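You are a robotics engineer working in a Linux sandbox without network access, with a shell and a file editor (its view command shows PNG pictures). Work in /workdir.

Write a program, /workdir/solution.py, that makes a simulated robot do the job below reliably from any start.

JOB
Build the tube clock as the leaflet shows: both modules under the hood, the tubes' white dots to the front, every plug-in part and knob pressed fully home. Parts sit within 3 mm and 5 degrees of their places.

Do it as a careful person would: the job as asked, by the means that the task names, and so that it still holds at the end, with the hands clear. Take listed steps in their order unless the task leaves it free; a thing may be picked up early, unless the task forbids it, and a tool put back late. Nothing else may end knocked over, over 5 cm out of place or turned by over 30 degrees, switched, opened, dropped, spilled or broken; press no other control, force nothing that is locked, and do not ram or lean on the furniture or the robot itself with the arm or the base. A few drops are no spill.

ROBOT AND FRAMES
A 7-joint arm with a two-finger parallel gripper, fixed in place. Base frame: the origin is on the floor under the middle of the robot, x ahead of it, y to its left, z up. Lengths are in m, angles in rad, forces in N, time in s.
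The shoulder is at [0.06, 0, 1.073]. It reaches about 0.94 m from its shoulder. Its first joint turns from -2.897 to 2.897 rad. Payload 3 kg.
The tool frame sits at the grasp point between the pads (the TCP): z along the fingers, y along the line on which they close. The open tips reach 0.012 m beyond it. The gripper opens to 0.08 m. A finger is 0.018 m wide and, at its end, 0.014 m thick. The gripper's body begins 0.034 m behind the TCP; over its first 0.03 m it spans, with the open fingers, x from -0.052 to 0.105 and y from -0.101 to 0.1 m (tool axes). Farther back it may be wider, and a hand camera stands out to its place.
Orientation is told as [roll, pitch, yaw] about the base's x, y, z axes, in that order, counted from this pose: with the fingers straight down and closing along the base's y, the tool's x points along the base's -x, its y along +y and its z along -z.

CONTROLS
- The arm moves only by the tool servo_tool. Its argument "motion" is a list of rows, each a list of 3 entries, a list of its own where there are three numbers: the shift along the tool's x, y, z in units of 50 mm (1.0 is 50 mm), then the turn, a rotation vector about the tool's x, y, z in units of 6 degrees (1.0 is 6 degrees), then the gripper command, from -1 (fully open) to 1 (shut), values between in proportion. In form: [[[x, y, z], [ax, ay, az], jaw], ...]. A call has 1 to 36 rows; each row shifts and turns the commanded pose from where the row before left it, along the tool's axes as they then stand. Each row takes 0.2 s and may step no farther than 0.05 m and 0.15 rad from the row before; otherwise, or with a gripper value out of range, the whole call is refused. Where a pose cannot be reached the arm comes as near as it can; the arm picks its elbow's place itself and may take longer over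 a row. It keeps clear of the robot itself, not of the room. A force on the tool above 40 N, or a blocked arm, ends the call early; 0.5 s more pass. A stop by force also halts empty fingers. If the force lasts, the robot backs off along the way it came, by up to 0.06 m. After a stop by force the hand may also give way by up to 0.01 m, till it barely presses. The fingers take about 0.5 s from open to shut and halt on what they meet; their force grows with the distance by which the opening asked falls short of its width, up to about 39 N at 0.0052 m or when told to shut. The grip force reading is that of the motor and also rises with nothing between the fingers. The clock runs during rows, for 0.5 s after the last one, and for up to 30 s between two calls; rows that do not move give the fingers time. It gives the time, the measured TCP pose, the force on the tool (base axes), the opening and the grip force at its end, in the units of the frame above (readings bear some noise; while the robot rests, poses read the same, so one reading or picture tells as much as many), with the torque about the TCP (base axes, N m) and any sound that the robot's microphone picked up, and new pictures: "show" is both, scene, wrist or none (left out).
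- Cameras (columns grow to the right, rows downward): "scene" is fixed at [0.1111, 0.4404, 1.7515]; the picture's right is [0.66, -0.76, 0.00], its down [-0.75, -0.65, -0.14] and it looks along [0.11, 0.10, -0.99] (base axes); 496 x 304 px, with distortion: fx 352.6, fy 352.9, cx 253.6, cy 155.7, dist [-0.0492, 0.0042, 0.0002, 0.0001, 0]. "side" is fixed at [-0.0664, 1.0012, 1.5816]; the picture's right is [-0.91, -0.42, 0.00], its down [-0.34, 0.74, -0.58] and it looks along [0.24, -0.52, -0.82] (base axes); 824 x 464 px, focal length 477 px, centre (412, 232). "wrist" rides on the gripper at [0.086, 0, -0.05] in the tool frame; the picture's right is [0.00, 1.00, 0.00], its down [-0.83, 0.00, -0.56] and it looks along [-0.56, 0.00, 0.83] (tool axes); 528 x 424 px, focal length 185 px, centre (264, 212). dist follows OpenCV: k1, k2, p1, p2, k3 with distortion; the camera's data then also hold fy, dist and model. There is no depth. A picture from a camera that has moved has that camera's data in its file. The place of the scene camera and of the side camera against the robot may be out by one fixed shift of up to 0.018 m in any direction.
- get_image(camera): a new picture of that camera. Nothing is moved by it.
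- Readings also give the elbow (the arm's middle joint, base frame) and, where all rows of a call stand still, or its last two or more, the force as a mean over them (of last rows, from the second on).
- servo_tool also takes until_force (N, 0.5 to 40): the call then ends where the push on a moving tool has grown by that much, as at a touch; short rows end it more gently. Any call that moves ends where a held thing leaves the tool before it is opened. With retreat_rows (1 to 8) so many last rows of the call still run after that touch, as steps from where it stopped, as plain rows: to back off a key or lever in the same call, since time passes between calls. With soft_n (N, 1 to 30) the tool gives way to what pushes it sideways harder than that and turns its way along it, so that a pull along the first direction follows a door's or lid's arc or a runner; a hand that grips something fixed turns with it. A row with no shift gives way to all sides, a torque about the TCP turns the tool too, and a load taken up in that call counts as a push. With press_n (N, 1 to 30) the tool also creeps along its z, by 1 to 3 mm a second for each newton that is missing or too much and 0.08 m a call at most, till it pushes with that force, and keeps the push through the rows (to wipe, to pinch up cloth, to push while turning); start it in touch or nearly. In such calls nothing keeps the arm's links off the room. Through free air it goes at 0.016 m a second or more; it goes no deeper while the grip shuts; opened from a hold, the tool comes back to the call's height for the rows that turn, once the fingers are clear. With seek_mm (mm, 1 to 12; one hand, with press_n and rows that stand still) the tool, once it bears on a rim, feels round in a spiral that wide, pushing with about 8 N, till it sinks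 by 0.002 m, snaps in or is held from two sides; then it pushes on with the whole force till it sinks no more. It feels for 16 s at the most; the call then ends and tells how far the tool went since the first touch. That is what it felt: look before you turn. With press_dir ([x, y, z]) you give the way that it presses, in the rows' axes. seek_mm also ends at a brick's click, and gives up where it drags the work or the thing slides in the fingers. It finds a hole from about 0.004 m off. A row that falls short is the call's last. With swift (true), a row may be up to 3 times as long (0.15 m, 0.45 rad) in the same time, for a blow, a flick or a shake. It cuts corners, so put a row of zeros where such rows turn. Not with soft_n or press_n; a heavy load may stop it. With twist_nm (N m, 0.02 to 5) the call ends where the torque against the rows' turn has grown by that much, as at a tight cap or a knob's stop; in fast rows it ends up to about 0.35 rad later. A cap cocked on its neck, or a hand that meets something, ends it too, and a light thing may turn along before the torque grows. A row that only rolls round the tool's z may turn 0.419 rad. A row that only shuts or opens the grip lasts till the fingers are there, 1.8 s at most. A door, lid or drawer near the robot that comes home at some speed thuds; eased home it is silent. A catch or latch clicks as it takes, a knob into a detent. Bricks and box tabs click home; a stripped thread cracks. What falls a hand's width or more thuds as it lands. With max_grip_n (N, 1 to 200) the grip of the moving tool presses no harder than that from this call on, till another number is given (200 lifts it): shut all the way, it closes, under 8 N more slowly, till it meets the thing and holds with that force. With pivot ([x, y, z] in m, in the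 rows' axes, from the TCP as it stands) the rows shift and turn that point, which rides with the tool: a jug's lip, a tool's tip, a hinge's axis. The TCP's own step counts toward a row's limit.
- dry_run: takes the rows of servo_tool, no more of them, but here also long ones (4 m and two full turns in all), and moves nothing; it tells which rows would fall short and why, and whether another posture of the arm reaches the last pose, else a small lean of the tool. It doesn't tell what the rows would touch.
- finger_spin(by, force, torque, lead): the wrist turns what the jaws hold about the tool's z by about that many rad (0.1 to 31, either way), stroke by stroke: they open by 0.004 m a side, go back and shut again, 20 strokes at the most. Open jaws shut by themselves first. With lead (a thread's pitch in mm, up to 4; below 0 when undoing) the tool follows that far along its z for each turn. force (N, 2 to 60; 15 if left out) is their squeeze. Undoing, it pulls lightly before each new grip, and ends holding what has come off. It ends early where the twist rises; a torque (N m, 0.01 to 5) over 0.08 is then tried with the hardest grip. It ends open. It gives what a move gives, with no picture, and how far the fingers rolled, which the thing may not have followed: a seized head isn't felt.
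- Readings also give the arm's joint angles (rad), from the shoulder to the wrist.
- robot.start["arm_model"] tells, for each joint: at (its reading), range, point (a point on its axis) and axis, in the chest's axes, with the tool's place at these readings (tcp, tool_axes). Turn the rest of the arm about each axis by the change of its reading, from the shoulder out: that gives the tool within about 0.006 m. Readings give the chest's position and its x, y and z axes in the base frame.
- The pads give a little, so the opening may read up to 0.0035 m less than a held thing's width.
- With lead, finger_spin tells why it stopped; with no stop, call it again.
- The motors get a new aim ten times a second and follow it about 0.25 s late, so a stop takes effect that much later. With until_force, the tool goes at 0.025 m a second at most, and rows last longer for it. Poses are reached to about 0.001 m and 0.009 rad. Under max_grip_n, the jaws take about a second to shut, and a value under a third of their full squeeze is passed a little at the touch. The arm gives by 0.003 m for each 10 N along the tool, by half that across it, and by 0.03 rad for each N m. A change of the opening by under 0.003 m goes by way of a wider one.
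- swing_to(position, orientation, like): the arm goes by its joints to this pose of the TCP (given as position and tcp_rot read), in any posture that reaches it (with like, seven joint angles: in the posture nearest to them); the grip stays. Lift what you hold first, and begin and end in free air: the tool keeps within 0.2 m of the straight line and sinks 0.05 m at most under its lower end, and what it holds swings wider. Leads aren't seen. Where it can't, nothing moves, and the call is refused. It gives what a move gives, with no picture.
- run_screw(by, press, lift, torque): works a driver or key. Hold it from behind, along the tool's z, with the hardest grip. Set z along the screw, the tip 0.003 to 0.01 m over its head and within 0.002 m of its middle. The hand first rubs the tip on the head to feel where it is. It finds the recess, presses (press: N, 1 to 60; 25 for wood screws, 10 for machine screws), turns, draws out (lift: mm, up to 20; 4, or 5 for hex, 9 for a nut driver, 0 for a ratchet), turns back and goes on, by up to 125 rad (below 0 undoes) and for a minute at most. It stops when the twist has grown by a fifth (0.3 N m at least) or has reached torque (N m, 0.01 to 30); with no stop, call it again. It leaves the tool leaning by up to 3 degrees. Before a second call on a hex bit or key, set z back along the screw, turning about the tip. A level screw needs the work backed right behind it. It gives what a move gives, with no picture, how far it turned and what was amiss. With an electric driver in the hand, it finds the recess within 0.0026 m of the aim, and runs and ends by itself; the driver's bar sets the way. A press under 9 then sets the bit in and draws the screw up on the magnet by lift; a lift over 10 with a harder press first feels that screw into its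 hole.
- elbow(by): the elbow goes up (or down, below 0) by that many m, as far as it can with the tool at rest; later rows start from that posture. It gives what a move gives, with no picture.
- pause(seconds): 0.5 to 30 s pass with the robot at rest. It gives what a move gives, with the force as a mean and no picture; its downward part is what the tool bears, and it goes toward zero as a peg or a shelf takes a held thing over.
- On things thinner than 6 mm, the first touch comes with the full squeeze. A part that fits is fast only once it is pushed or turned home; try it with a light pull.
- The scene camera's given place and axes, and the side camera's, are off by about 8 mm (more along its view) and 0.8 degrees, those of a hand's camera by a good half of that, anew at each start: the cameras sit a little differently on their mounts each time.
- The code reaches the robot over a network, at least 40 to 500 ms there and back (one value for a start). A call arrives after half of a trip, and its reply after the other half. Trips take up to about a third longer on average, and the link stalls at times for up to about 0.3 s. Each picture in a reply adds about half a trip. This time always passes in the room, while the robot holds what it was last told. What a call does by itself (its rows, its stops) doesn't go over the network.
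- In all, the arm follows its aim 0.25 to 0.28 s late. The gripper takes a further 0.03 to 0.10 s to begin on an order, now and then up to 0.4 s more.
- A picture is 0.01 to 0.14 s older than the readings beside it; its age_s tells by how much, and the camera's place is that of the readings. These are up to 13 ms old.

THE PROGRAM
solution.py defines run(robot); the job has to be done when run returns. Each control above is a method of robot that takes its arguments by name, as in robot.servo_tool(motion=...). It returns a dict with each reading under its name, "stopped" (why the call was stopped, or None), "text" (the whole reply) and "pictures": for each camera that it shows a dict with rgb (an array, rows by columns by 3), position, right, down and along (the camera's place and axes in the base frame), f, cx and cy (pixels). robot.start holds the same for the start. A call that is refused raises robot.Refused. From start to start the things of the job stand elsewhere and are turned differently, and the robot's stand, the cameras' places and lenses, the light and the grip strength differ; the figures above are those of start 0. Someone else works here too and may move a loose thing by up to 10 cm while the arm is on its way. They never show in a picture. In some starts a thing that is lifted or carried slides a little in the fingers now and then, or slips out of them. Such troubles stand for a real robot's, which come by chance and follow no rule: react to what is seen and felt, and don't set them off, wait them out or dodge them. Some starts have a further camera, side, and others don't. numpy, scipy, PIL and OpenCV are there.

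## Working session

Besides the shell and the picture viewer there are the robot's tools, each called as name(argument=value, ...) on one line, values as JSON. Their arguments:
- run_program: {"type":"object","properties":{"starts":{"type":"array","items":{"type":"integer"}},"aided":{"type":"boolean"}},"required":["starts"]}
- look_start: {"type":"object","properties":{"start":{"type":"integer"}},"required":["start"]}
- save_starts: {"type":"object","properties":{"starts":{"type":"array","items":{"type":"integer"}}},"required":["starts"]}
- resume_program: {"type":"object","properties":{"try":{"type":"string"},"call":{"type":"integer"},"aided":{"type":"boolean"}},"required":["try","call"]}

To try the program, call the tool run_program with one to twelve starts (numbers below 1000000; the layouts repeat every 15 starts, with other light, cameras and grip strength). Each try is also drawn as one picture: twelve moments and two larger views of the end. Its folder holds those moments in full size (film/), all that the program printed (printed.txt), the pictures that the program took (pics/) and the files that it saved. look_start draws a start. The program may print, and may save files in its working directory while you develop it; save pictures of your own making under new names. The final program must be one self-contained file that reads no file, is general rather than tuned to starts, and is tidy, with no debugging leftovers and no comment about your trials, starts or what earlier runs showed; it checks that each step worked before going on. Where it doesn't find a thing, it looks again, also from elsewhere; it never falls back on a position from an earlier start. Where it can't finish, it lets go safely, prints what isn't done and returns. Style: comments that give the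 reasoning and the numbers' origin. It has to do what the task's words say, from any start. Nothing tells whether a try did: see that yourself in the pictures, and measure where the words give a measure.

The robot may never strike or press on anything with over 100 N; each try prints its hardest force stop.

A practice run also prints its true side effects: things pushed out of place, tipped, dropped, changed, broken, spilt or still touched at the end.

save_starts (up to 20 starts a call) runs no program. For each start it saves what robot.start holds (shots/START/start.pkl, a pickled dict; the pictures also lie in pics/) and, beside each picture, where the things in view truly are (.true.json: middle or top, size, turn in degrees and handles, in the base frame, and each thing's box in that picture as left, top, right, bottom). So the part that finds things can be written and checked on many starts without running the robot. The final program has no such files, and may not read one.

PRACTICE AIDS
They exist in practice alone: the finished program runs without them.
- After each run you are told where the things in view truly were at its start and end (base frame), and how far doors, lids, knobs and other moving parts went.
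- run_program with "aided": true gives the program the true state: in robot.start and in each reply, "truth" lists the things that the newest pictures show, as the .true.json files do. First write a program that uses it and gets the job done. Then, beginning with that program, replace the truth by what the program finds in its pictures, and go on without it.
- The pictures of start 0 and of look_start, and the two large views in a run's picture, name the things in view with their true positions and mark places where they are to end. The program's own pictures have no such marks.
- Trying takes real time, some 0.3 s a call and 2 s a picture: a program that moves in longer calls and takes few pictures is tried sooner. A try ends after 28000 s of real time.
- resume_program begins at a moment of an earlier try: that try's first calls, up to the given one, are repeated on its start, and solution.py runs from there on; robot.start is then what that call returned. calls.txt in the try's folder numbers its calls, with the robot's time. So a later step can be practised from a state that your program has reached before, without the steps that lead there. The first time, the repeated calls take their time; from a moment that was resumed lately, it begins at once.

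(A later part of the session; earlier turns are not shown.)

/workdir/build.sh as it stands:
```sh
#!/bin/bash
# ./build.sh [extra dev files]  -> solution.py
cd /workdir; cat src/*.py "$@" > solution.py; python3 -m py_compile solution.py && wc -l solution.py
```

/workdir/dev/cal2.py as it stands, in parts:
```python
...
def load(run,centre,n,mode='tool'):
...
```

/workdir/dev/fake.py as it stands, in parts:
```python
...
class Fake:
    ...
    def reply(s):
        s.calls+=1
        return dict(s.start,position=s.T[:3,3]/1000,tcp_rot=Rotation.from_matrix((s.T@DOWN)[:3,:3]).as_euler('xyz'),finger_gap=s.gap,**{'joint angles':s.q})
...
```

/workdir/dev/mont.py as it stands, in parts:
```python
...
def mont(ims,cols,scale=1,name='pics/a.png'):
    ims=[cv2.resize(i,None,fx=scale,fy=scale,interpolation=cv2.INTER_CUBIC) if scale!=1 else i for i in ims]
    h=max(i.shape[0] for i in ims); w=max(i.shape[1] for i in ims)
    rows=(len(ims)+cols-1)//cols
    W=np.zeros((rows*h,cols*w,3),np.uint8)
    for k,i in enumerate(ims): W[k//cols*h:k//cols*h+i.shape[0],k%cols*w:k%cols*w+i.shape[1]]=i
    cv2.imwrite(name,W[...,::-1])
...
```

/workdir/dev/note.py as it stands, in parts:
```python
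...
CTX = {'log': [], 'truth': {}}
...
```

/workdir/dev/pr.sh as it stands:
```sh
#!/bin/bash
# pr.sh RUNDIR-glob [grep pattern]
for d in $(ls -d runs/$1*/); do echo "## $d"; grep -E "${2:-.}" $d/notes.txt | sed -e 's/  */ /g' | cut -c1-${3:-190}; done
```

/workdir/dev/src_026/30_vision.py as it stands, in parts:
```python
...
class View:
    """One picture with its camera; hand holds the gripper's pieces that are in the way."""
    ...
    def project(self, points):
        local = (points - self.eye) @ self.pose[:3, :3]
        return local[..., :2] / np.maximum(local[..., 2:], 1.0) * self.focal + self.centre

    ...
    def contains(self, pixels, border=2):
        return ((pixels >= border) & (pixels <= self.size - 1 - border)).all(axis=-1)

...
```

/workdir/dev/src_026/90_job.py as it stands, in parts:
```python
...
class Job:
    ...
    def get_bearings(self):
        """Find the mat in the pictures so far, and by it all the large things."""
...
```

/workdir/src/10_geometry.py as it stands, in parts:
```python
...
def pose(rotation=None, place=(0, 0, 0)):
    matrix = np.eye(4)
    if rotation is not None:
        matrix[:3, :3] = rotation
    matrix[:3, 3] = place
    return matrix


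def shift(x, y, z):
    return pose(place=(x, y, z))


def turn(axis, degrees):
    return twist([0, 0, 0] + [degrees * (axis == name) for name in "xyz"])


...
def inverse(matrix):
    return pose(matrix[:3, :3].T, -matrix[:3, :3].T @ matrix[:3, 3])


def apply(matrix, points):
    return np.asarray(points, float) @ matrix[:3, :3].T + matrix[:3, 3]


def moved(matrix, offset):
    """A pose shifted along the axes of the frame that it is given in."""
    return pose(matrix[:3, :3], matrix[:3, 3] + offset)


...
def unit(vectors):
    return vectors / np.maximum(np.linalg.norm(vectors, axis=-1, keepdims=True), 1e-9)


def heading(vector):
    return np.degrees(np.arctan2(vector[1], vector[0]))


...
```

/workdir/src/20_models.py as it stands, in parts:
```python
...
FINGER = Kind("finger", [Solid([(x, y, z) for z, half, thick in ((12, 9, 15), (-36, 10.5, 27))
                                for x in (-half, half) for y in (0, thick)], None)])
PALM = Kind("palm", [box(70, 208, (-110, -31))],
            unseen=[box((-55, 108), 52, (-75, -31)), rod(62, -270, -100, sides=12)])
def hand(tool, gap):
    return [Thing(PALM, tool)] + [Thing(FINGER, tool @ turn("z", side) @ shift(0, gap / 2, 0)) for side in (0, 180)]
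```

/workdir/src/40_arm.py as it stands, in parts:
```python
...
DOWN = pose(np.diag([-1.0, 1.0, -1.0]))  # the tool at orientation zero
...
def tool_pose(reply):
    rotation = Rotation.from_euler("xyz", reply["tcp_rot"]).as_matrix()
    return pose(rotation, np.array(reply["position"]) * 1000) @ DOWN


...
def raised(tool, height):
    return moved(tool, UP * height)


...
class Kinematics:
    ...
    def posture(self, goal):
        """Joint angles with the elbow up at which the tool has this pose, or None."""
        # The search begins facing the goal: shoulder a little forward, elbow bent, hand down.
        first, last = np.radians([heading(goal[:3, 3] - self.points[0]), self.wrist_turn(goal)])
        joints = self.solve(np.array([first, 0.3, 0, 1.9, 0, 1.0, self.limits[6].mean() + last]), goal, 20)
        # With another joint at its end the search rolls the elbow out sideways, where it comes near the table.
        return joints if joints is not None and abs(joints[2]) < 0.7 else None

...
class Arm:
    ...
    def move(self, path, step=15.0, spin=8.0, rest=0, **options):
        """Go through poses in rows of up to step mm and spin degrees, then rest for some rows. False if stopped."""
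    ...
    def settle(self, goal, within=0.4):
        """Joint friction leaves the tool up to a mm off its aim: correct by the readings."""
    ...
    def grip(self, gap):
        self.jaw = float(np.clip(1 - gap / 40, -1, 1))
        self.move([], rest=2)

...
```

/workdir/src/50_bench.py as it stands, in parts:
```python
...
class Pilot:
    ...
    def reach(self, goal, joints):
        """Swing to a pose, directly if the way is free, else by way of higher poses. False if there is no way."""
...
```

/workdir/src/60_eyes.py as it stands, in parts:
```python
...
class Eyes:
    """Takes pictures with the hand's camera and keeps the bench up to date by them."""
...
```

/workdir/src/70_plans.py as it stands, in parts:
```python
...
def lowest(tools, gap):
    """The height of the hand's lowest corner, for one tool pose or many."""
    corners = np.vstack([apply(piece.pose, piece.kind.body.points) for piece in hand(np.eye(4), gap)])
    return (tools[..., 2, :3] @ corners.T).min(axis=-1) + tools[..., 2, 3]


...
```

View /workdir/runs/027_start154/film.png

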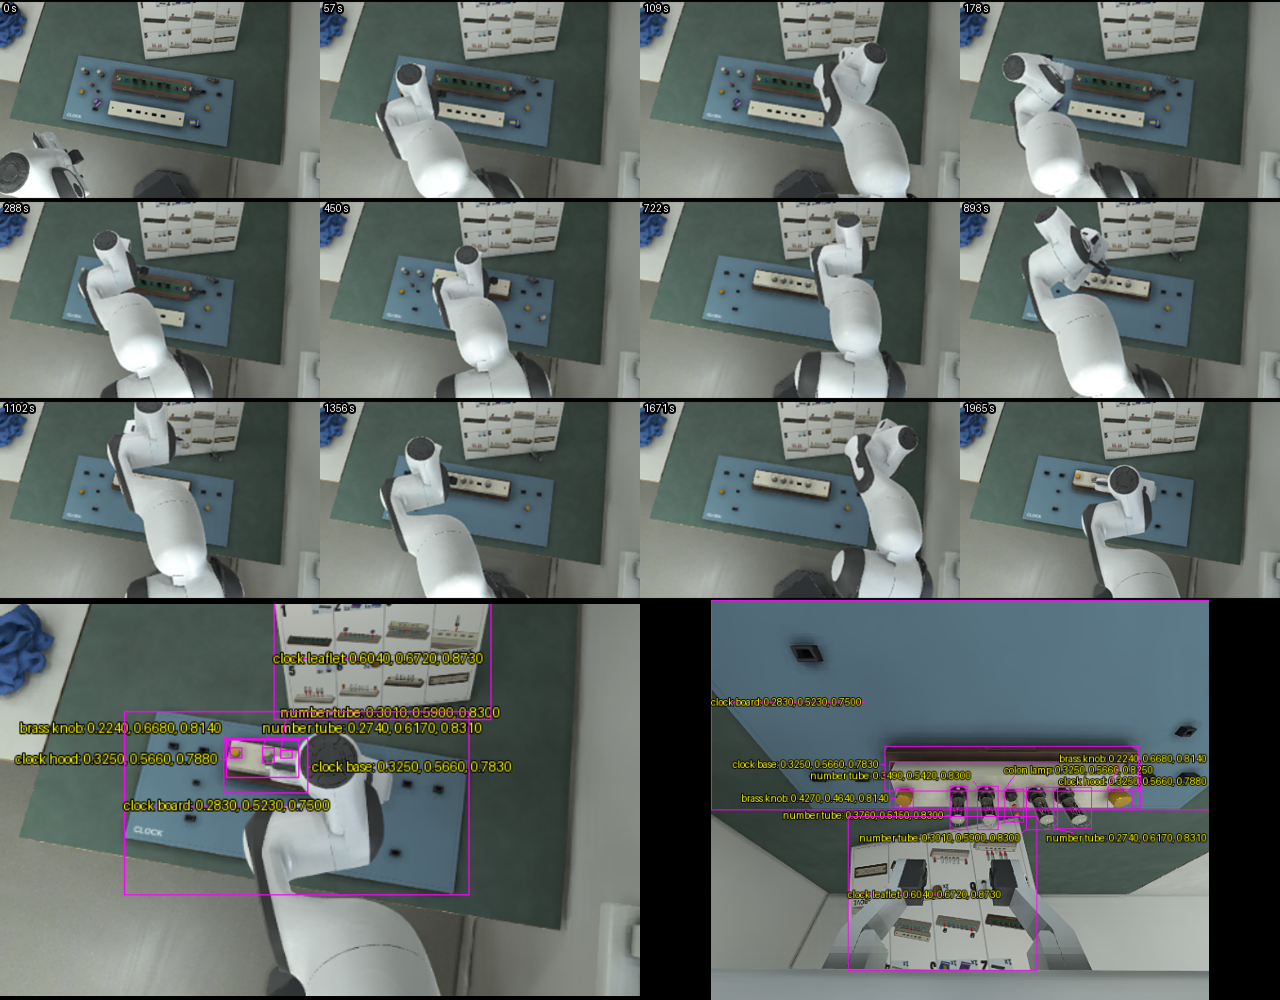

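```bash
cd /workdir; ls runs/027_start154 runs/027_start154/film; ls runs/027_start154/pics | wc -l; ls runs/027_start154/pics | head -5; sed -n 1,5p runs/027_start154/calls.txt; df -h /workdir | tail -1; cat dev/seq.py; cat dev/mc2.py; cat dev/fake.py; cat dev/rep.py
```

```text
runs/027_start154:
calls.txt
film
film.png
pics
printed.txt
solution.py

runs/027_start154/film:
00_0s.png
01_57s.png
02_109s.png
03_178s.png
04_288s.png
05_450s.png
06_722s.png
07_893s.png
08_1102s.png
09_1356s.png
10_1671s.png
11_1965s.png
606
000_scene.json
000_scene.png
000_side.json
000_side.png
000_wrist.json
1 3.1 s swing_to
2 3.9 s servo_tool
3 5.5 s swing_to
4 7.1 s swing_to
5 7.9 s servo_tool
/dev/vda        252G  1.9G   80G   3% /
# offline planner sequence from a logged state: seq.py RUN IDX
from rep import *
from fake import Fake
def job_at(run,i):
    L=Log(run); e,bench=L.state(i); n=int(run.split('start')[1])%15
    job=Job(Fake(n)); job.bench=bench; job.pilot=Pilot(job.arm,bench); job.hands=A(); CTX['pilot']=job.pilot
    for t in list(bench.fitted):
        bench.fitted[t]=min((s for k,ss in STEPS if k is t.kind for s in ss),key=lambda s:apart(s,bench.fitted[t])[0])
    for t in bench.loose: t.oriented=lean(t.pose)<5 or t.kind is not TUBE
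    def done(plan,seat=None):
        t=plan.thing; t.pose=plan.goal; t.oriented=True
        if seat is not None: bench.forget(t); bench.fitted[t]=seat
    job.hands.plug=job.hands.set_down=done
    return job,L
if __name__=='__main__':
    job,L=job_at(sys.argv[1],int(sys.argv[2]))
    for i in range(int(sys.argv[3]) if len(sys.argv)>3 else 20):
        if job.open_steps():
            t=time.time(); job.advance(*job.open_steps()[0]); print('   %.1f s'%(time.time()-t))
# whole random layouts, planner only: mc2.py seed count [v]
from mc import *
def layout(rng):
    run=RUNS[rng.integers(len(RUNS))]; L=Log(run); job,L=job_at(run,37); b=job.bench; M0=b.mat.pose
    M=moved(M0,np.r_[rng.uniform(-15,15,2),0])@turn('z',rng.uniform(-4,4)); b.put_mat(M); b.base.pose=M@shift(0,60,0); b.fitted={}
    b.leaflet.pose=M@shift(rng.uniform(-60,130),rng.uniform(310,345),-10)@turn('z',rng.uniform(-17,17))
    homes=[(BLUE,(225,-85,2.5)),(PURPLE,(-225,-85,2.5)),(KNOB,(-300,-20,0)),(KNOB,(270,-20,0))]+[(TUBE,(x,70,2.3)) for x in (-300,-230,230,300)]
    b.loose=[Thing(HOOD,M@shift(0,-70,0))]+[Thing(k,M@shift(*p)) for k,p in homes]+[Thing(LAMP,M@shift(-230,-6,2))]; desc=[]
    for t in b.loose[1:]:
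        k=t.kind
        if k is not LAMP and rng.random()>.45: continue
        others=Obstacles([o for o in b.without(t) if not o.kind.broad]+[b.leaflet]); home=t.pose
        for _ in range(300):
            a=rng.uniform(0,6.283); d=np.array([np.cos(a),np.sin(a),0]); Y=turn('z',rng.uniform(0,360))
            if k is LAMP: P=moved(home,d*rng.uniform(40,320))@Y; need=8
            elif k is TUBE and rng.random()<.6:
                P=poses_at((Y@turn('x',93)@turn('z',rng.uniform(0,360)))[None,:3,:3],k.body.middle,home[:3,3]+d*rng.uniform(25,70))[0]; need=.3
            elif k in HOLDER_OF: P=moved(home,d*rng.uniform(15,38))@Y@turn('x',rng.choice([0,-30,-30])); need=.3
            else: P=moved(home,d*rng.uniform(12,32))@Y; need=.3
            t.pose=floor(b,k,P); q=apply(inverse(M),t.middle); pts=np.abs(apply(inverse(M)@t.pose,k.hull.points)); on=(pts[:,0]<360)&(pts[:,1]<150)
            if others.gap([t])>need and -160<q[1]<200 and abs(q[0])<450 and t.pose[2,3]<M[2,3]+16 and (on.all() or not on.any()): break
        t.oriented=k is not TUBE or lean(t.pose)<5; desc.append(fmt(t).split(' err')[0].replace('number','T'))
    CTX['truth']={}
    return job,run,desc
def trial2(n):
    rng=np.random.default_rng(n); job,run,desc=layout(rng); b=job.bench; steps=[]
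    def done(plan,seat=None):
        u=plan.thing; u.pose=plan.goal; job.pilot.tried+=[plan.fetch.tool,plan.bring.tool]
        if seat is not None: b.forget(u); b.fitted[u]=seat; steps.append(u.kind.name[0].upper()); job.pilot.tried=[]
        else: steps.append('holder')
    def down(plan):
        u=plan.thing; u.pose=floor(b,u.kind,rest(u.kind,plan.goal)); u.oriented=lean(u.pose)<5 or u.kind is not TUBE; job.pilot.tried+=[plan.fetch.tool,plan.bring.tool]
        steps.append(('R' if plan.grasp.rough else '')+f"{u.kind.name[:1]}:{lean(plan.goal):.0f}")
    job.hands.plug,job.hands.set_down=done,down; t0=time.time()
    try:
        while job.open_steps() and len(steps)<32: job.advance(*job.open_steps()[0])
    except Setback as s: steps.append('STUCK '+str(s)[20:]+' '+' '.join(fmt(t) for t in b.loose if t.kind is job.open_steps()[0][0]))
    ok=not job.open_steps()
    print(n,'ok  ' if ok else 'FAIL',*steps,'%.0fs'%(time.time()-t0),*([] if ok else [fmt(b.mat.pose[:2,3].round())]+desc),flush=True)
    return job
if __name__=='__main__':
    if len(sys.argv)<4: core.note=lambda *a:None
    for n in range(int(sys.argv[1]),int(sys.argv[1])+int(sys.argv[2])): trial2(n)
# offline stand-in for the robot: kinematics only
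from core import *
class Fake:
    class Refused(Exception): pass
    def __init__(s,n):
        s.start=pickle.load(open(f'/workdir/shots/{n}/start.pkl','rb')); s.K=Kinematics(s.start); s.q=np.array(s.start['joint angles']); s.T=tool_pose(s.start); s.gap=.08; s.calls=0; s.t=0
        s.start['truth']=list({(t['name'],tuple(t['centre'])):t for f in glob.glob(f'/workdir/shots/{n}/pics/*.true.json') for t in json.load(open(f))['things']}.values())
    def reply(s):
        s.calls+=1
        return dict(s.start,position=s.T[:3,3]/1000,tcp_rot=Rotation.from_matrix((s.T@DOWN)[:3,:3]).as_euler('xyz'),finger_gap=s.gap,**{'joint angles':s.q})
    def swing_to(s,position,orientation,like):
        s.T=tool_pose(dict(position=position,tcp_rot=orientation)); s.t+=.9+np.abs(s.q-like).max()/.75; s.q=np.array(like)
        if s.verbose: print('swing',s.T[:3,3].round(),s.q)
        return s.reply()
    verbose=False
    def servo_tool(s,motion,**k):
        for a,b,j in motion:
            s.T=s.T@twist(np.r_[np.array(a)*50,np.array(b)*6]); s.q=s.K.solve(s.q,s.T); s.gap=(1-j)*.04; s.t+=.2
        return s.reply()
from core import *
class A: pass
KINDS={k.name:k for k in KIT}
class Log:
    def __init__(s,run):
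        s.D=pickle.load(open(glob.glob(f'/workdir/runs/{run}*')[0]+'/log.pkl','rb')); s.L=s.D['log']
    def state(s,i):
        l=s.L[i]; b=Bench(l['mat']); b.leaflet.pose=l['leaflet']; b.base.pose=l['base']; e=Eyes.__new__(Eyes); e.bench=b; e.mount=l['mount']; e.pilot=A(); e.pilot.held=None
        for n,P,f,h in l['things']:
            t=Thing(KINDS[n],P)
            if f: b.fitted[t]=inverse(b.base.pose)@P
            else: b.loose.append(t)
            if h: e.pilot.held=t; e.pilot.grasp=Grasp(t.kind,inverse(P)@l['T'],min({p[2] for p in t.kind.pinches},key=lambda w:abs(w-1.7-l['gap'])))
        s.e,s.b=e,b; CTX['bench']=b; s.truth(i); return e,b
    def truth(s,i): CTX['truth']=dict(enumerate(s.L[i]['truth'] or []))
    def view(s,i):
        l=s.L[i]; v=View(l['pic'],l['T'],hand(l['T'],l['gap'])); v.pose=l['T']@s.e.mount; v.balance(s.b.things); return v
def show(ims,cols,scale=1): mont(ims,cols,scale,'/workdir/pics/a.png')
```

```bash
cd /workdir; for d in runs/025* runs/026* runs/022*; do echo $d $(grep -h " leaflet <" $d/notes.txt | head -1 | cut -d' ' -f3-9); done; dev/pr.sh 026_start125 'fine <number' | tail -n 3; cat dev/mc.py; ls shots | wc -l; ls -la runs/*/log.pkl
```

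```text
runs/025_start105 <leaflet (-14.5 321 -9.8) t0.0 y-4.2>
runs/025_start106 <leaflet (116.2 328.6 -9.8) t0.0 y10.5 err(-2
runs/025_start107 <leaflet (-74.9 328.4 -12.8) t0.0 y16.6>
runs/025_start108 <leaflet (50.4 351.4 -14.4) t0.0 y-17.3>
runs/025_start109 <leaflet (121.5 332.9 -8.2) t0.0 y16.4 err(-0.6
runs/025_start110 <leaflet (7.6 311.5 -12.2) t0.0 y5.1>
runs/025_start111 <leaflet (14.5 349.3 -8.9) t0.0 y-13.5>
runs/025_start112 <leaflet (65.4 344.5 -12.9) t0.0 y1.6>
runs/025_start113 <leaflet (-9.1 333.5 -3.7) t0.0 y7.5>
runs/025_start114 <leaflet (12 318.1 -7.9) t0.0 y5.5>
runs/025_start115 <leaflet (-58.8 314.4 -18.5) t0.0 y-7.8>
runs/025_start117 <leaflet (-11 339.7 -3) t0.0 y-15.4>
runs/026_start120 <leaflet (-14.7 314.7 -16.5) t0.0 y-4.2>
runs/026_start122 <leaflet (-70.7 328 -7.7) t0.0 y17.1>
runs/026_start123 <leaflet (54.6 353.4 0.5) t0.0 y-17.0>
runs/026_start124 <leaflet (121.5 331.2 -11.4) t0.0 y16.5 err(-0.5
runs/026_start125 <leaflet (8.1 312.7 -6.1) t0.0 y5.0>
runs/026_start127 <leaflet (65.9 337.9 -13.4) t0.0 y1.3>
runs/026_start129 <leaflet (12 318.5 -8.6) t0.0 y5.5>
runs/026_start132 <leaflet (-9 343.7 -15.2) t0.0 y-16.3>
runs/026_start133 <leaflet (66.2 310.4 -16.7) t0.0 y-6.0>
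runs/026_start134 <leaflet (39.1 325.9 -16.7) t0.0 y-8.2>
runs/022_start52 <leaflet (66 342.8 -6.5) t0.0 y1.3>
runs/022_start56 <leaflet (9.4 353.2 -9.3) t0.0 y6.8>
runs/022_start59 <leaflet (39.7 330.9 -10.9) t0.0 y-8.1>
runs/022_start65 <leaflet (8.2 312.3 -5.5) t0.0 y5.0>
runs/022_start72 <leaflet (-11.2 342.2 -11.3) t0.0 y-14.5>
runs/022_start73 <leaflet (66 318.1 -10.2) t0.0 y-5.4>
7883/2200/624 fine <number (-87.2 205.7 2.9) t92.9 y-137.6 err(-0.6 0.6 0) t93 y222> False
8015/2230/634 fine <number (-337.2 89.2 16.9) t106.2 y145.1 err(0.34 0.12 0.01) t107 y147> False
8048/2240/637 fine <number (-87 206 2.9) t92.1 y-138.0 err(-0.5 0.7 0.3) t93 y222> False
# offline drops: mc.py KIND seed count
from seq import *
import core, collections
from scipy.optimize import minimize
RUNS=['018_start0','022_start52','022_start59','022_start56','022_start65','022_start72','022_start73','021_start47','019_start33','019_start39','021_start55','018_start4','018_start8','019_start35','021_start51']
def rest(kind,P):
    arms=kind.hull.points-kind.grain.mean(0); d=-P[2,:3].copy(); R=P[:3,:3].copy(); m=np.zeros(3)
    if lean(P)<1.5 and kind not in HOLDER_OF: return P
    if lean(P)<25 and kind in HOLDER_OF: return P@inverse(pose(P[:3,:3]))@turn('z',heading(P[:3,0]))@turn('x',-30)
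    for step in np.geomspace(.02,.001,1500):
        low=arms[(arms@d).argmax()]; g=unit(low-(low@d)*d); d2=unit(d-step*g)
        R=R@Rotation.from_rotvec(np.cross(d2,d)).as_matrix(); d=d2
    Q=poses_at(R[None],kind.body.middle,apply(P,kind.body.middle))[0]
    return Q
def floor(b,kind,P): return b.lift_out(kind,raised(P,-200)[None])[0]@np.eye(4)+shift(0,0,1)-np.eye(4)
def trial(kind,rng,verbose=False):
    run=RUNS[rng.integers(len(RUNS))]; L=Log(run)
    idx=[i for i,l in enumerate(L.L) if any(t[3] and t[0]==kind.name for t in l['things'])]
    i=int(rng.choice(idx)); job,L=job_at(run,i); b=job.bench; t=[t for t in b.loose if t.kind is kind and any(h and np.allclose(P,t.pose) for n,P,f,h in L.L[i]['things'])][0]
    origin=L.L[i-1]['T'][:3,3]; goal=L.L[i]['T'][:3,3]
    others=Obstacles([o for o in b.without(t) if not o.kind.broad]+[b.leaflet])
    for _ in range(200):
        s=rng.choice([0,0,rng.random()]); c=origin*(1-s)+goal*s+np.r_[rng.normal(0,45 if kind in (TUBE,LAMP) else 25,2),0]
        P=floor(b,kind,rest(kind,poses_at(Rotation.random(1,random_state=rng).as_matrix(),kind.body.middle,c)[0])); t.pose=P
        q=apply(inverse(b.mat.pose),t.middle); pts=np.abs(apply(inverse(b.mat.pose)@P,kind.hull.points))
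        on=(pts[:,0]<360)&(pts[:,1]<150)
        if others.gap([t])>0.3 and q[1]>-150 and (on.all() or not on.any()): break
    t.oriented=kind is not TUBE; start=fmt(t).split(' err')[0]; steps=[]
    def done(plan,seat=None):
        u=plan.thing; u.pose=plan.goal; job.pilot.tried+=[plan.fetch.tool,plan.bring.tool]
        if seat is not None: b.forget(u); b.fitted[u]=seat; steps.append('FIT' if u is t else 'fit'); job.pilot.tried=[]
        else: steps.append('holder')
    def down(plan):
        u=plan.thing; u.pose=floor(b,u.kind,rest(u.kind,plan.goal)); u.oriented=lean(u.pose)<5 or u.kind is not TUBE; job.pilot.tried+=[plan.fetch.tool,plan.bring.tool]
        steps.append(('R' if plan.grasp.rough else '')+f"{'' if u is t else u.kind.name[:4]+':'}{lean(plan.goal):.0f}>{lean(u.pose):.0f}")
    job.hands.plug,job.hands.set_down=done,down
    if hasattr(Hands,'turn_round'):
        def tr(thing,visit,place): thing.pose=place; steps.append('turn')
        job.hands.turn_round=tr
    t0=time.time()
    try:
        while t not in b.fitted and len(steps)<14: job.advance(*job.open_steps()[0])
    except Setback as s: steps.append('STUCK '+fmt(t).split(' err')[0])
    print('ok  ' if t in b.fitted else 'FAIL',run[9:],start,*steps,'%.0fs'%(time.time()-t0),flush=True)
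    return job,t
if __name__=='__main__':
    if len(sys.argv)<5: core.note=lambda *a:None
    for kind in [k for k in KIT if any(w in k.name for w in sys.argv[1].split(','))]:
        for n in range(int(sys.argv[2]),int(sys.argv[2])+int(sys.argv[3])):
            print(n,end=' '); trial(kind,np.random.default_rng(n))
27
-rw-r--r-- 1 agent agent 10784384 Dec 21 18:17 runs/003_start1/log.pkl
-rw-r--r-- 1 agent agent 15955034 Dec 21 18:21 runs/004_start0/log.pkl
-rw-r--r-- 1 agent agent  1147721 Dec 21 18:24 runs/005_start1/log.pkl
-rw-r--r-- 1 agent agent 23589578 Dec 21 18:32 runs/006_start1/log.pkl
-rw-r--r-- 1 agent agent 26158493 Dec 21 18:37 runs/007_start1/log.pkl
-rw-r--r-- 1 agent agent 12132467 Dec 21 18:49 runs/008_start1/log.pkl
-rw-r--r-- 1 agent agent 18198672 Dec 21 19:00 runs/009_start1/log.pkl
-rw-r--r-- 1 agent agent 19892259 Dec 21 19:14 runs/010_start1/log.pkl
-rw-r--r-- 1 agent agent 10785570 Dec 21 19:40 runs/012_start15/log.pkl
-rw-r--r-- 1 agent agent 16852440 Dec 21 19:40 runs/012_start19/log.pkl
-rw-r--r-- 1 agent agent 14830440 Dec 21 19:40 runs/012_start23/log.pkl
```

```bash
cd /workdir; dev/pr.sh 026_start125 'SETBACK the hand met|plug <purple' 230 | tail -n 34 | cut -c1-230 | sed -e 's/SETBACK the hand met something: stopped in/MET/' -e 's/err([^)]*)//' ; ls runs/027_start154/pics | tail -n 200 | head -3; cat runs/027_start154/pics/$(ls runs/027_start154/pics | grep json | tail -n 100 | head -1)
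```

```text
851/356/86 plug <purple (299.7 -48.6 20.4) t179.5 y118.9  t180 y119> None
916/388/91 plug <purple (330.8 -104.1 14.5) t95.6 y32.5  t96 y29> None
981/420/96 plug <purple (322.4 -39.1 6.2) t55.8 y119.9  t56 y120> None
1046/452/101 plug <purple (320.3 -109.5 1.8) t29.6 y-59.7  t30 y-60> [cost 10.0 tcp(0 4 26.5) tilt 0 (y-19 t30 o41 c0.0) -> (112.1 60.2 26) t0 (y45 t0 o41 c1.3)]
1070/458/102 MET row 10: the force on the (334.2 -99.9 25.2) (0.3 0 1.2) 41.10
1140/487/112 plug <purple (320.5 -109.3 1.8) t29.5 y-59.7  t30 y-60> [cost 11.8 tcp(0 4 26.5) tilt 0 (y161 t30 o41 c0.0) -> (112.1 60 26) t0 (y-135 t0 o41 c1.3)]
1160/493/113 MET row 10: the force on the (334.8 -101.9 25.3) (-0.7 0.3 1) 40.80
1237/522/123 plug <purple (320.4 -109.5 1.7) t29.3 y-59.7  t30 y-60> [cost 12.0 tcp(0 4 26.5) tilt 0 (y-19 t29 o41 c2.0) -> (112.1 60 26) t0 (y45 t0 o41 c1.3)]
1263/528/124 MET row 10: the force on the (335.1 -100.9 24.8) (0.8 0.9 1.3) 41.00
1334/556/134 plug <purple (320.4 -109.3 1.7) t29.6 y-59.6  t30 y-60> [cost 13.8 tcp(0 4 26.5) tilt 0 (y161 t30 o41 c2.0) -> (112.3 60.2 26) t0 (y-135 t0 o41 c1.3)]
1355/562/135 MET row 10: the force on the (336.5 -102.4 24.7) (-0.3 0.4 1) 41.30
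1418/587/145 plug <purple (320.3 -109.6 1.8) t29.5 y-59.8  t30 y-60> [cost 14.0 tcp(0 4 26.5) tilt 0 (y-19 t29 o41 c4.0) -> (112.1 60 26) t0 (y45 t0 o41 c1.3)]
1439/593/146 MET row 10: the force on the (335.5 -102.9 25) (0.2 -0.6 1.6) 40.90
1504/622/156 plug <purple (320.3 -109.3 1.7) t29.7 y-60.0  t30 y-60> [cost 15.8 tcp(0 4 26.5) tilt 0 (y161 t30 o41 c4.0) -> (112.1 60 26) t0 (y-135 t0 o41 c1.3)]
1551/628/157 MET row 10: the force on the (335.7 -100.3 25.1) (-0.8 -0.4 0.6) 40.90
1668/656/167 plug <purple (320.3 -109.6 1.6) t29.9 y-59.8  t30 y-60> [cost 16.0 tcp(0 4 26.5) tilt 0 (y-19 t30 o41 c6.0) -> (112 60.2 26) t0 (y45 t0 o41 c1.3)]
1710/662/168 MET row 10: the force on the (334.9 -100.8 25.6) (-0.5 0.4 1.6) 40.90
1816/687/178 plug <purple (320.6 -109.5 1.9) t29.3 y-59.3  t30 y-60> [cost 9.8 tcp(2.2 2.7 26.2) tilt 15 (y-3 t25 o41 c0.0) -> (112.3 59.9 26) t0 (y60 t15 o41 c0.0)]
1863/691/179 MET row 10: the force on the (335.7 -103.3 25.3) (0.5 0.2 1.4) 41.20
1976/720/189 plug <purple (320.3 -109.4 1.5) t29.4 y-59.8  t30 y-60> [cost 17.8 tcp(0 4 26.5) tilt 0 (y161 t29 o41 c6.0) -> (112.2 60 26) t0 (y-135 t0 o41 c1.3)]
2010/726/190 MET row 10: the force on the (335.1 -100.8 25.1) (-0.3 0.7 0.7) 40.90
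2126/754/200 plug <purple (320.6 -109.5 1.6) t29.3 y-59.8  t30 y-60> [cost 11.8 tcp(2.2 2.7 26.2) tilt 15 (y-4 t25 o41 c2.0) -> (112.2 59.9 26) t0 (y60 t15 o41 c0.0)]
2172/758/201 MET row 10: the force on the (335.7 -102.7 25.1) (-0.7 -0.6 0.5) 41.10
2275/782/211 plug <purple (320.4 -109.5 1.8) t29.8 y-60.0  t30 y-60> [cost 18.0 tcp(0 4 26.5) tilt 0 (y-19 t30 o41 c8.0) -> (112.2 60 26) t0 (y45 t0 o41 c1.3)]
2327/788/212 MET row 10: the force on the (336.1 -99.2 24.8) (0.3 -0.2 1.4) 41.00
2468/817/222 plug <purple (320.5 -109.3 1.9) t29.4 y-59.7  t30 y-60> [cost 19.8 tcp(0 4 26.5) tilt 0 (y161 t29 o41 c8.0) -> (112.1 60.2 26) t0 (y-135 t0 o41 c1.3)]
2508/823/223 MET row 10: the force on the (335.7 -101.4 24.8) (-0.7 -1.9 3.9) 40.90
2625/851/233 plug <purple (320.2 -109.4 1.8) t29.5 y-59.7  t30 y-60> [cost 20.0 tcp(0 4 26.5) tilt 0 (y-19 t29 o41 c10.0) -> (112 59.9 26) t0 (y45 t0 o41 c1.3)]
2673/857/234 MET row 10: the force on the (334.7 -100.4 25.1) (0.1 0.4 0.9) 40.60
2772/881/244 plug <purple (320.4 -109.5 1.8) t29.6 y-59.8  t30 y-60> [cost 21.8 tcp(0 4 26.5) tilt 0 (y161 t30 o41 c10.0) -> (112.1 60.2 26) t0 (y-135 t0 o41 c1.3)]
2807/885/245 MET row 10: the force on the (335.2 -100.1 25.2) (0.4 0.2 0.8) 41.00
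2924/914/255 plug <purple (320.5 -109.6 1.8) t29.5 y-59.7  t30 y-60> [cost 13.8 tcp(2.2 2.7 26.2) tilt 15 (y-3 t25 o41 c4.0) -> (112.2 60.2 26) t0 (y60 t15 o41 c0.0)]
2961/918/256 MET row 10: the force on the (335.4 -103.5 25.2) (-0.5 0.1 0.6) 40.90
3071/947/266 plug <purple (320.6 -109.4 1.7) t29.0 y-59.6  t30 y-60> [cost 15.8 tcp(2.2 2.7 26.2) tilt 15 (y-3 t24 o41 c6.0) -> (112.1 60 26) t0 (y60 t15 o41 c0.0)]
695_wrist.json
695_wrist.png
697_wrist.json
{"position": [0.0342, 0.4242, 0.9339], "right": [-0.3424, 0.9395, -0.0035], "down": [0.5496, 0.2033, 0.8103], "along": [0.762, 0.2756, -0.586], "f": 184.7, "cx": 264.0, "cy": 212.0, "age_s": 0.05}
```

```bash
cd /workdir/dev; cat mont.py; cat > t30.py <<'EOF'
from core import *
fs=sorted(glob.glob('/workdir/runs/027_start154/pics/*_wrist.json'),key=lambda f:int(f.split('/')[-1].split('_')[0]))
M=shift(283,523,750)@turn('z',-45)
sel=[]
for f in fs:
    j=json.load(open(f)); n=int(f.split('/')[-1].split('_')[0]); p=apply(inverse(M),np.array(j['position'])*1000); a=np.array(j['along'])@M[:3,:3]
    q=p+a*(-p[2]/a[2])
    if 330<n<420 or 860<n<930: print(n,p.round(),q.round())
EOF
python3 t30.py
```

```text
import pickle,sys,numpy as np,cv2
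def mont(ims,cols,scale=1,name='pics/a.png'):
    ims=[cv2.resize(i,None,fx=scale,fy=scale,interpolation=cv2.INTER_CUBIC) if scale!=1 else i for i in ims]
    h=max(i.shape[0] for i in ims); w=max(i.shape[1] for i in ims)
    rows=(len(ims)+cols-1)//cols
    W=np.zeros((rows*h,cols*w,3),np.uint8)
    for k,i in enumerate(ims): W[k//cols*h:k//cols*h+i.shape[0],k%cols*w:k%cols*w+i.shape[1]]=i
    cv2.imwrite(name,W[...,::-1])
if __name__=='__main__':
    L=pickle.load(open(sys.argv[1],'rb'))
    mont([L[int(i)]['pic']['rgb'] for i in sys.argv[4:]],int(sys.argv[2]),float(sys.argv[3]))
337 [ 21. -22. 150.] [-4. 76.  0.]
345 [ 74. 103. 150.] [-13.  53.   0.]
362 [ 47. 132. 189.] [-22.  30.   0.]
365 [-239.   11.  188.] [-330.  101.    0.]
374 [-11.   1. 187.] [-101.   91.    0.]
386 [-12.  -1. 186.] [-102.   92.    0.]
389 [-155.   28.  188.] [-266.   92.    0.]
400 [146.  18. 187.] [37. 81.  0.]
411 [146.  17. 188.] [37. 82.  0.]
414 [ 338. -118.  188.] [311.   7.   0.]
861 [-105. -246.  184.] [  2. -14.  -0.]
864 [-333. -155.  258.] [-258.    3.    0.]
866 [-57.   3. 224.] [-272.   22.    0.]
868 [  2.  12. 306.] [-42.  33.   0.]
870 [ 73. 207. 258.] [-2. 49.  0.]
872 [356.  48. 294.] [257.  22.   0.]
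874 [ 148. -121.  258.] [272.   4.   0.]
876 [272. 110. 139.] [272. 246.   0.]
878 [405. 222. 139.] [271. 246.   0.]
882 [236. 274. 188.] [272. 244.   0.]
887 [  -0. -269.  183.] [ -1. -16.  -0.]
890 [-260. -171.  258.] [-259.    4.    0.]
892 [-69.  95. 224.] [-274.   20.    0.]
894 [  6.  31. 307.] [-44.  31.   0.]
896 [ -1. 224. 258.] [-0. 48.  0.]
898 [336.  86. 294.] [257.  19.   0.]
900 [ 211. -161.  258.] [270.   5.   0.]
902 [272. 111. 140.] [271. 246.   0.]
905 [404. 222. 139.] [271. 246.   0.]
909 [236. 275. 188.] [272. 244.   0.]
914 [ 106. -246.  184.] [ -2. -15.   0.]
917 [-187. -154.  258.] [-261.    5.    0.]
919 [-119.  173.  225.] [-273.   19.    0.]
921 [  2.  52. 306.] [-43.  30.   0.]
923 [-73. 208. 258.] [ 0. 49.  0.]
925 [301. 112. 294.] [257.  19.   0.]
927 [ 285. -170.  258.] [270.   5.   0.]
929 [264. 114. 139.] [265. 250.   0.]
```

```bash
cd /workdir/dev; cat > t31.py <<'EOF'
from core import *
ims=[cv2.imread(f'/workdir/runs/027_start154/pics/{n}_wrist.png')[::-1,::-1,::-1] for n in sys.argv[1:]]
mont(ims,2,1.3,'/workdir/pics/a.png')
EOF
ls /workdir/runs/027_start154/pics | grep -E '^9[3-4].*png'; python3 t31.py 876 878 882 929; python3 - <<'EOF'
import json,glob
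for n in (0,4):
  for f in glob.glob(f'/workdir/shots/{n}/pics/*.true.json'):
    for t in json.load(open(f))['things']:
        if 'leaflet' in t['name']: print(n,t)
EOF
```

```text
933_wrist.png
937_wrist.png
940_wrist.png
```

View /workdir/pics/a.png

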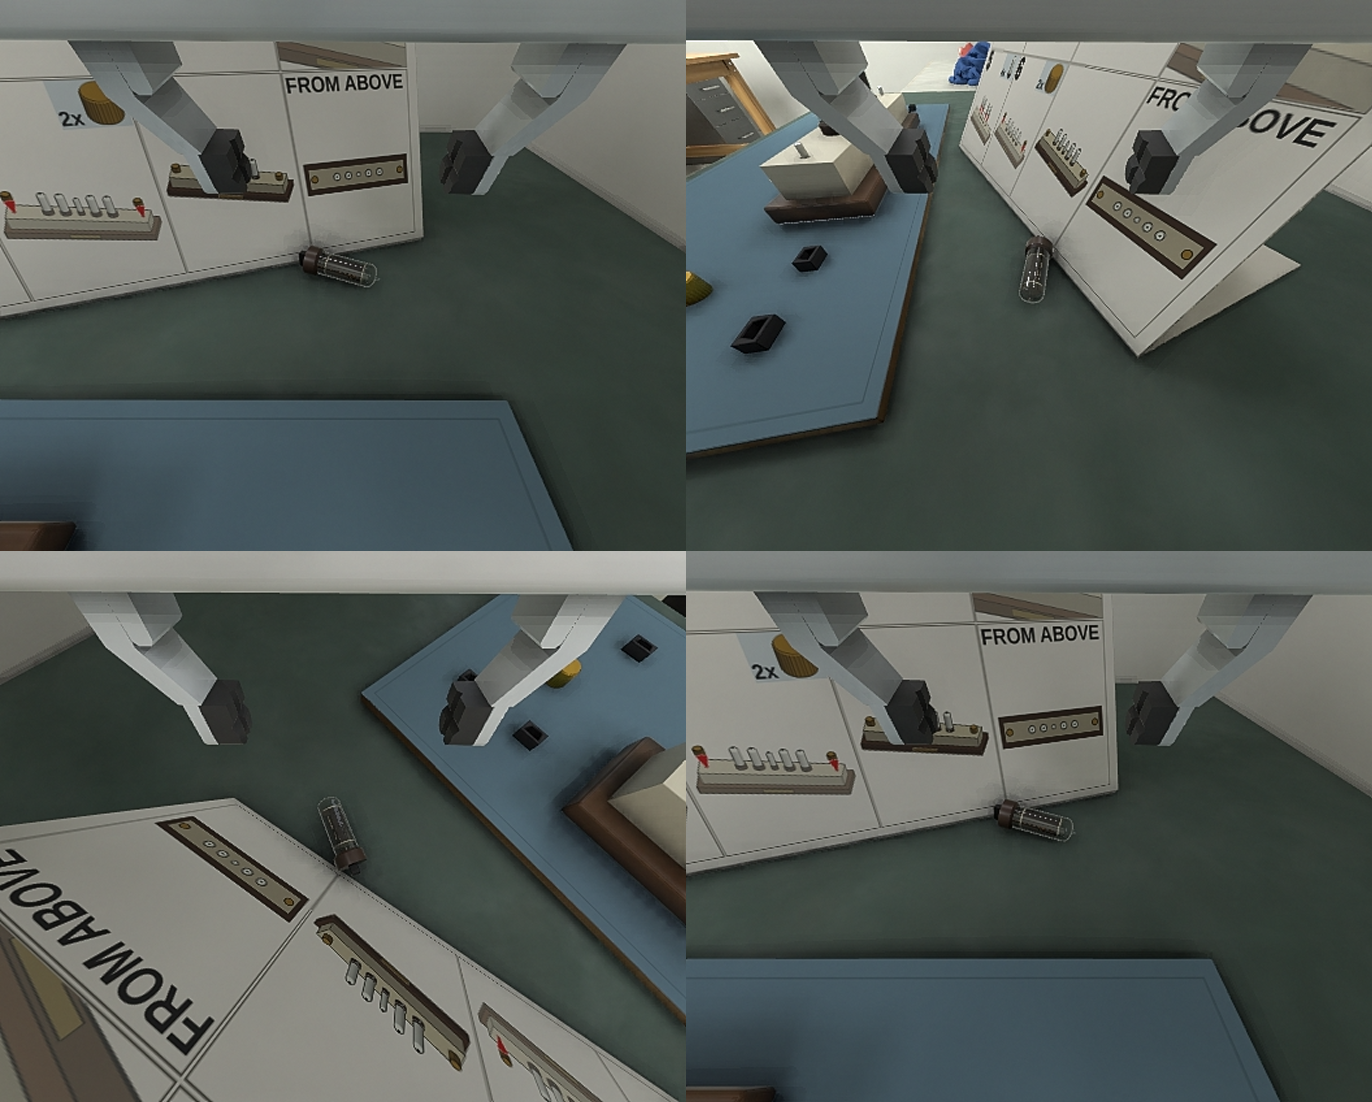

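```bash
cd /workdir/dev; cat > t32.py <<'EOF'
from core import *
ims=[]
for d in sorted(glob.glob('/workdir/shots/*')):
    s=pickle.load(open(d+'/start.pkl','rb')); T=tool_pose(s)
    for cam in ('side','scene'):
        if cam not in s['pictures']: continue
        v=View(s['pictures'][cam]); c=apply(T,(0,0,-60)); px=v.project(c)
        dirn=unit(apply(inverse(T),v.eye))
        if v.contains(px,40) and abs(dirn[1])>.5:
            print(d,cam,dirn,np.linalg.norm(v.eye-c))
            r=70;sc=2.6
            A=np.array([[sc,0,-(px[0]-r)*sc],[0,sc,-(px[1]-r)*sc]])
            im=cv2.warpAffine(v.rgb.astype('u1'),A,(int(2*r*sc),)*2,flags=cv2.INTER_CUBIC)
            for a,b in PALM.body.solids[1].points[PALM.body.solids[1].edges[:,:2]]:
                p,q=[(A@np.r_[v.project(apply(T,x)),1]).astype(int) for x in (a,b)]
                cv2.line(im,tuple(p),tuple(q),(255,0,0),1)
            ims.append(im)
mont(ims[:12],4,1,'/workdir/pics/a.png')
EOF
python3 t32.py
```

```text
/workdir/shots/0 side [ 0.02  0.72 -0.7 ] 661.5072032865552
/workdir/shots/1013 side [ 0.41  0.7  -0.58] 613.1215658497373
/workdir/shots/12 side [ 0.65  0.57 -0.49] 1254.1287174767988
/workdir/shots/123456 side [ 0.52  0.57 -0.64] 848.3855786138754
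/workdir/shots/13 side [-0.23 -0.84 -0.49] 767.1385533265812
/workdir/shots/15 side [ 0.56  0.57 -0.61] 847.4028203870931
/workdir/shots/3 side [-0.16 -0.74 -0.65] 776.7011072478268
/workdir/shots/4 side [ 0.03  0.76 -0.65] 1129.6436882709254
/workdir/shots/50008 side [-0.11 -0.8  -0.59] 666.6713958165597
/workdir/shots/6 side [ 0.77  0.51 -0.38] 1317.2949138290937
/workdir/shots/77777 side [ 0.68  0.52 -0.51] 484.019689682145
/workdir/shots/9 side [-0.32  0.76 -0.57] 728.0413518475445
```

View /workdir/pics/a.png

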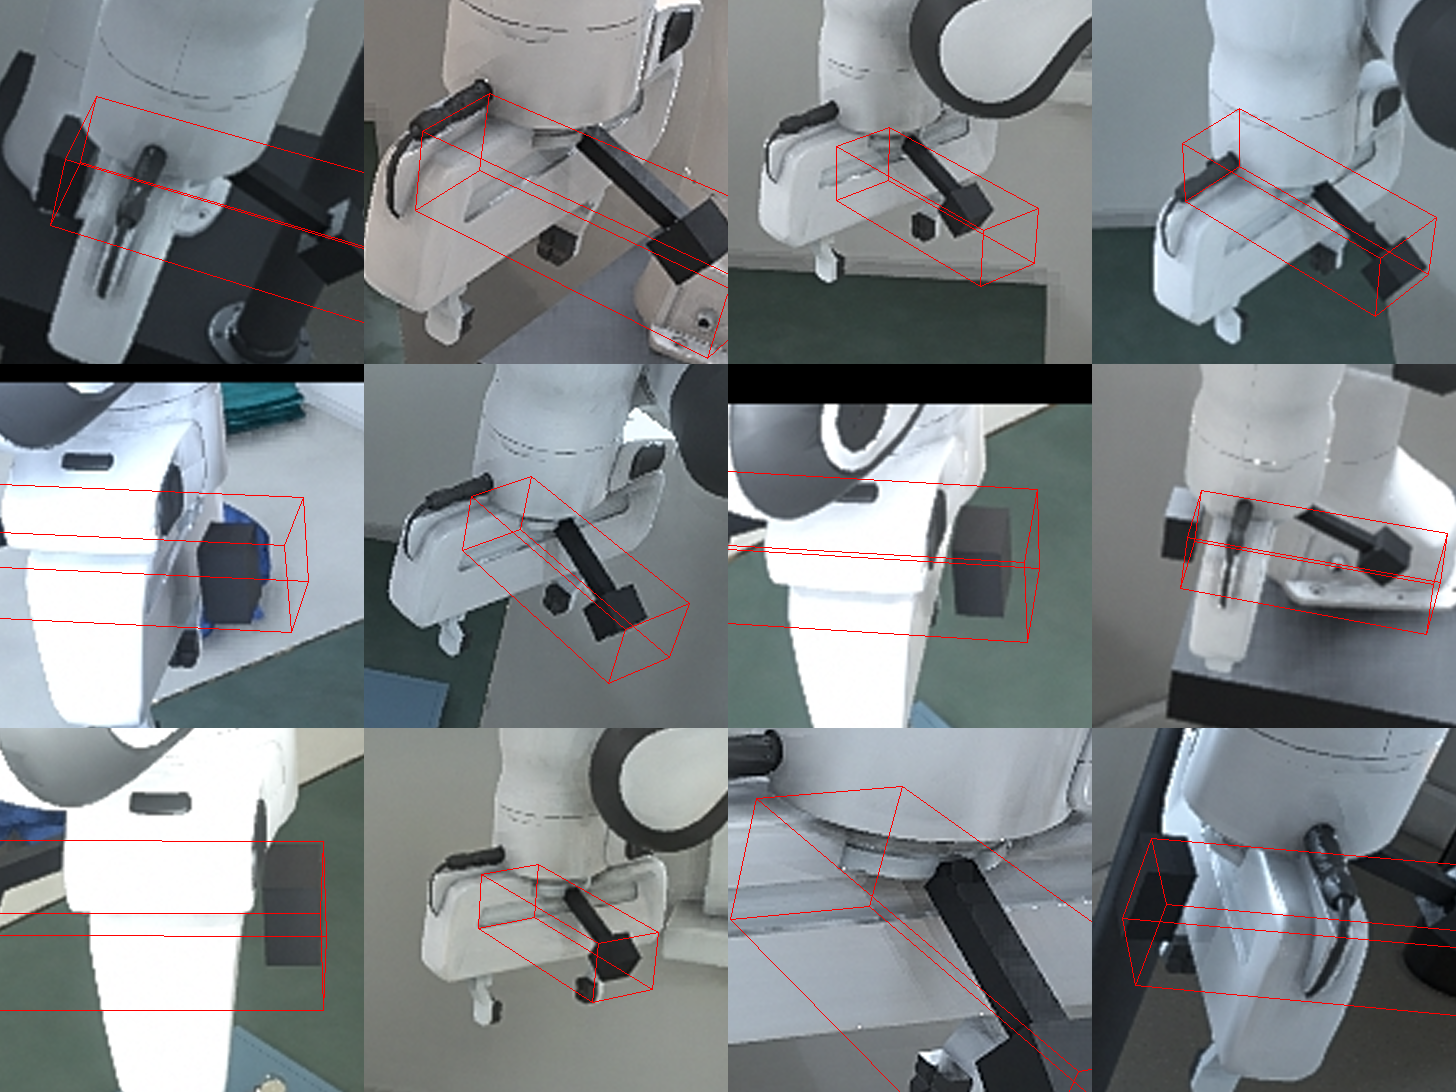

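```bash
cd /workdir; cat > dev/ex8.py <<'EOF'

def run(robot):
    CTX['out'] = open('notes.txt', 'w')
    Eyes.spot = lambda self, views: None
    job = Job(robot); job.get_bearings(); arm, b, pilot = job.arm, job.bench, job.pilot
    H = b.loose[0].pose; arm.grip(0)
    print('hood top', H[2, 3] + 32)
    hu = heading(H[:3, 0])
    tests = [(180, 0, 0, 0, 120)] + [(180, t, r, 0, 178) for t, r in ((35, 0), (45, 0), (60, 0), (72, 0), (55, 12), (55, -12))]
    tests += [(180, t, 0, -62, 150) for t in (50, 62, 72)]
    tests += [(0, t, r, 0, 178) for t, r in ((-17, 0), (-30, 0), (-45, 0), (-60, 0), (-35, 12), (-35, -12))]
    tests += [(90, 0, r, 0, 184) for r in (-17, -30, -45)]
    for yaw, tilt, roll, v, u in tests:
        R = turn('z', hu + yaw) @ turn('x', roll) @ turn('y', tilt) @ DOWN
        tool = moved(R, apply(H, (u, v, 32)))
        start = raised(tool, H[2, 3] + 32 + 4 - lowest(tool, 0))
        over = raised(start, 62)
        j = arm.kinematics.posture(over)
        if j is None or not pilot.reach(over, j):
            print('no way', yaw, tilt, roll); continue
        ok = arm.move([start], step=10, until_force=5)
        tips = min(apply(p.pose, FINGER.body.points)[:, 2].min() for p in hand(start, 0)[1:])
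        arm.settle(start)
        free = arm.move([raised(start, -min(40, tips - H[2, 3] - 1))], step=1.2, until_force=2)
        up = arm.pose[2, :3]
        print(yaw, tilt, roll, v, ok, 'touched' if not free else 'FREE', 'down', (-up).round(4).tolist(), 'support', round(arm.pose[2, 3] - H[2, 3] - 32, 2), arm.force.round(1), arm.reply['torque'])
        arm.move([over], step=10)
EOF
./build.sh dev/note.py dev/ex8.py
```

```text
2240 solution.py
```

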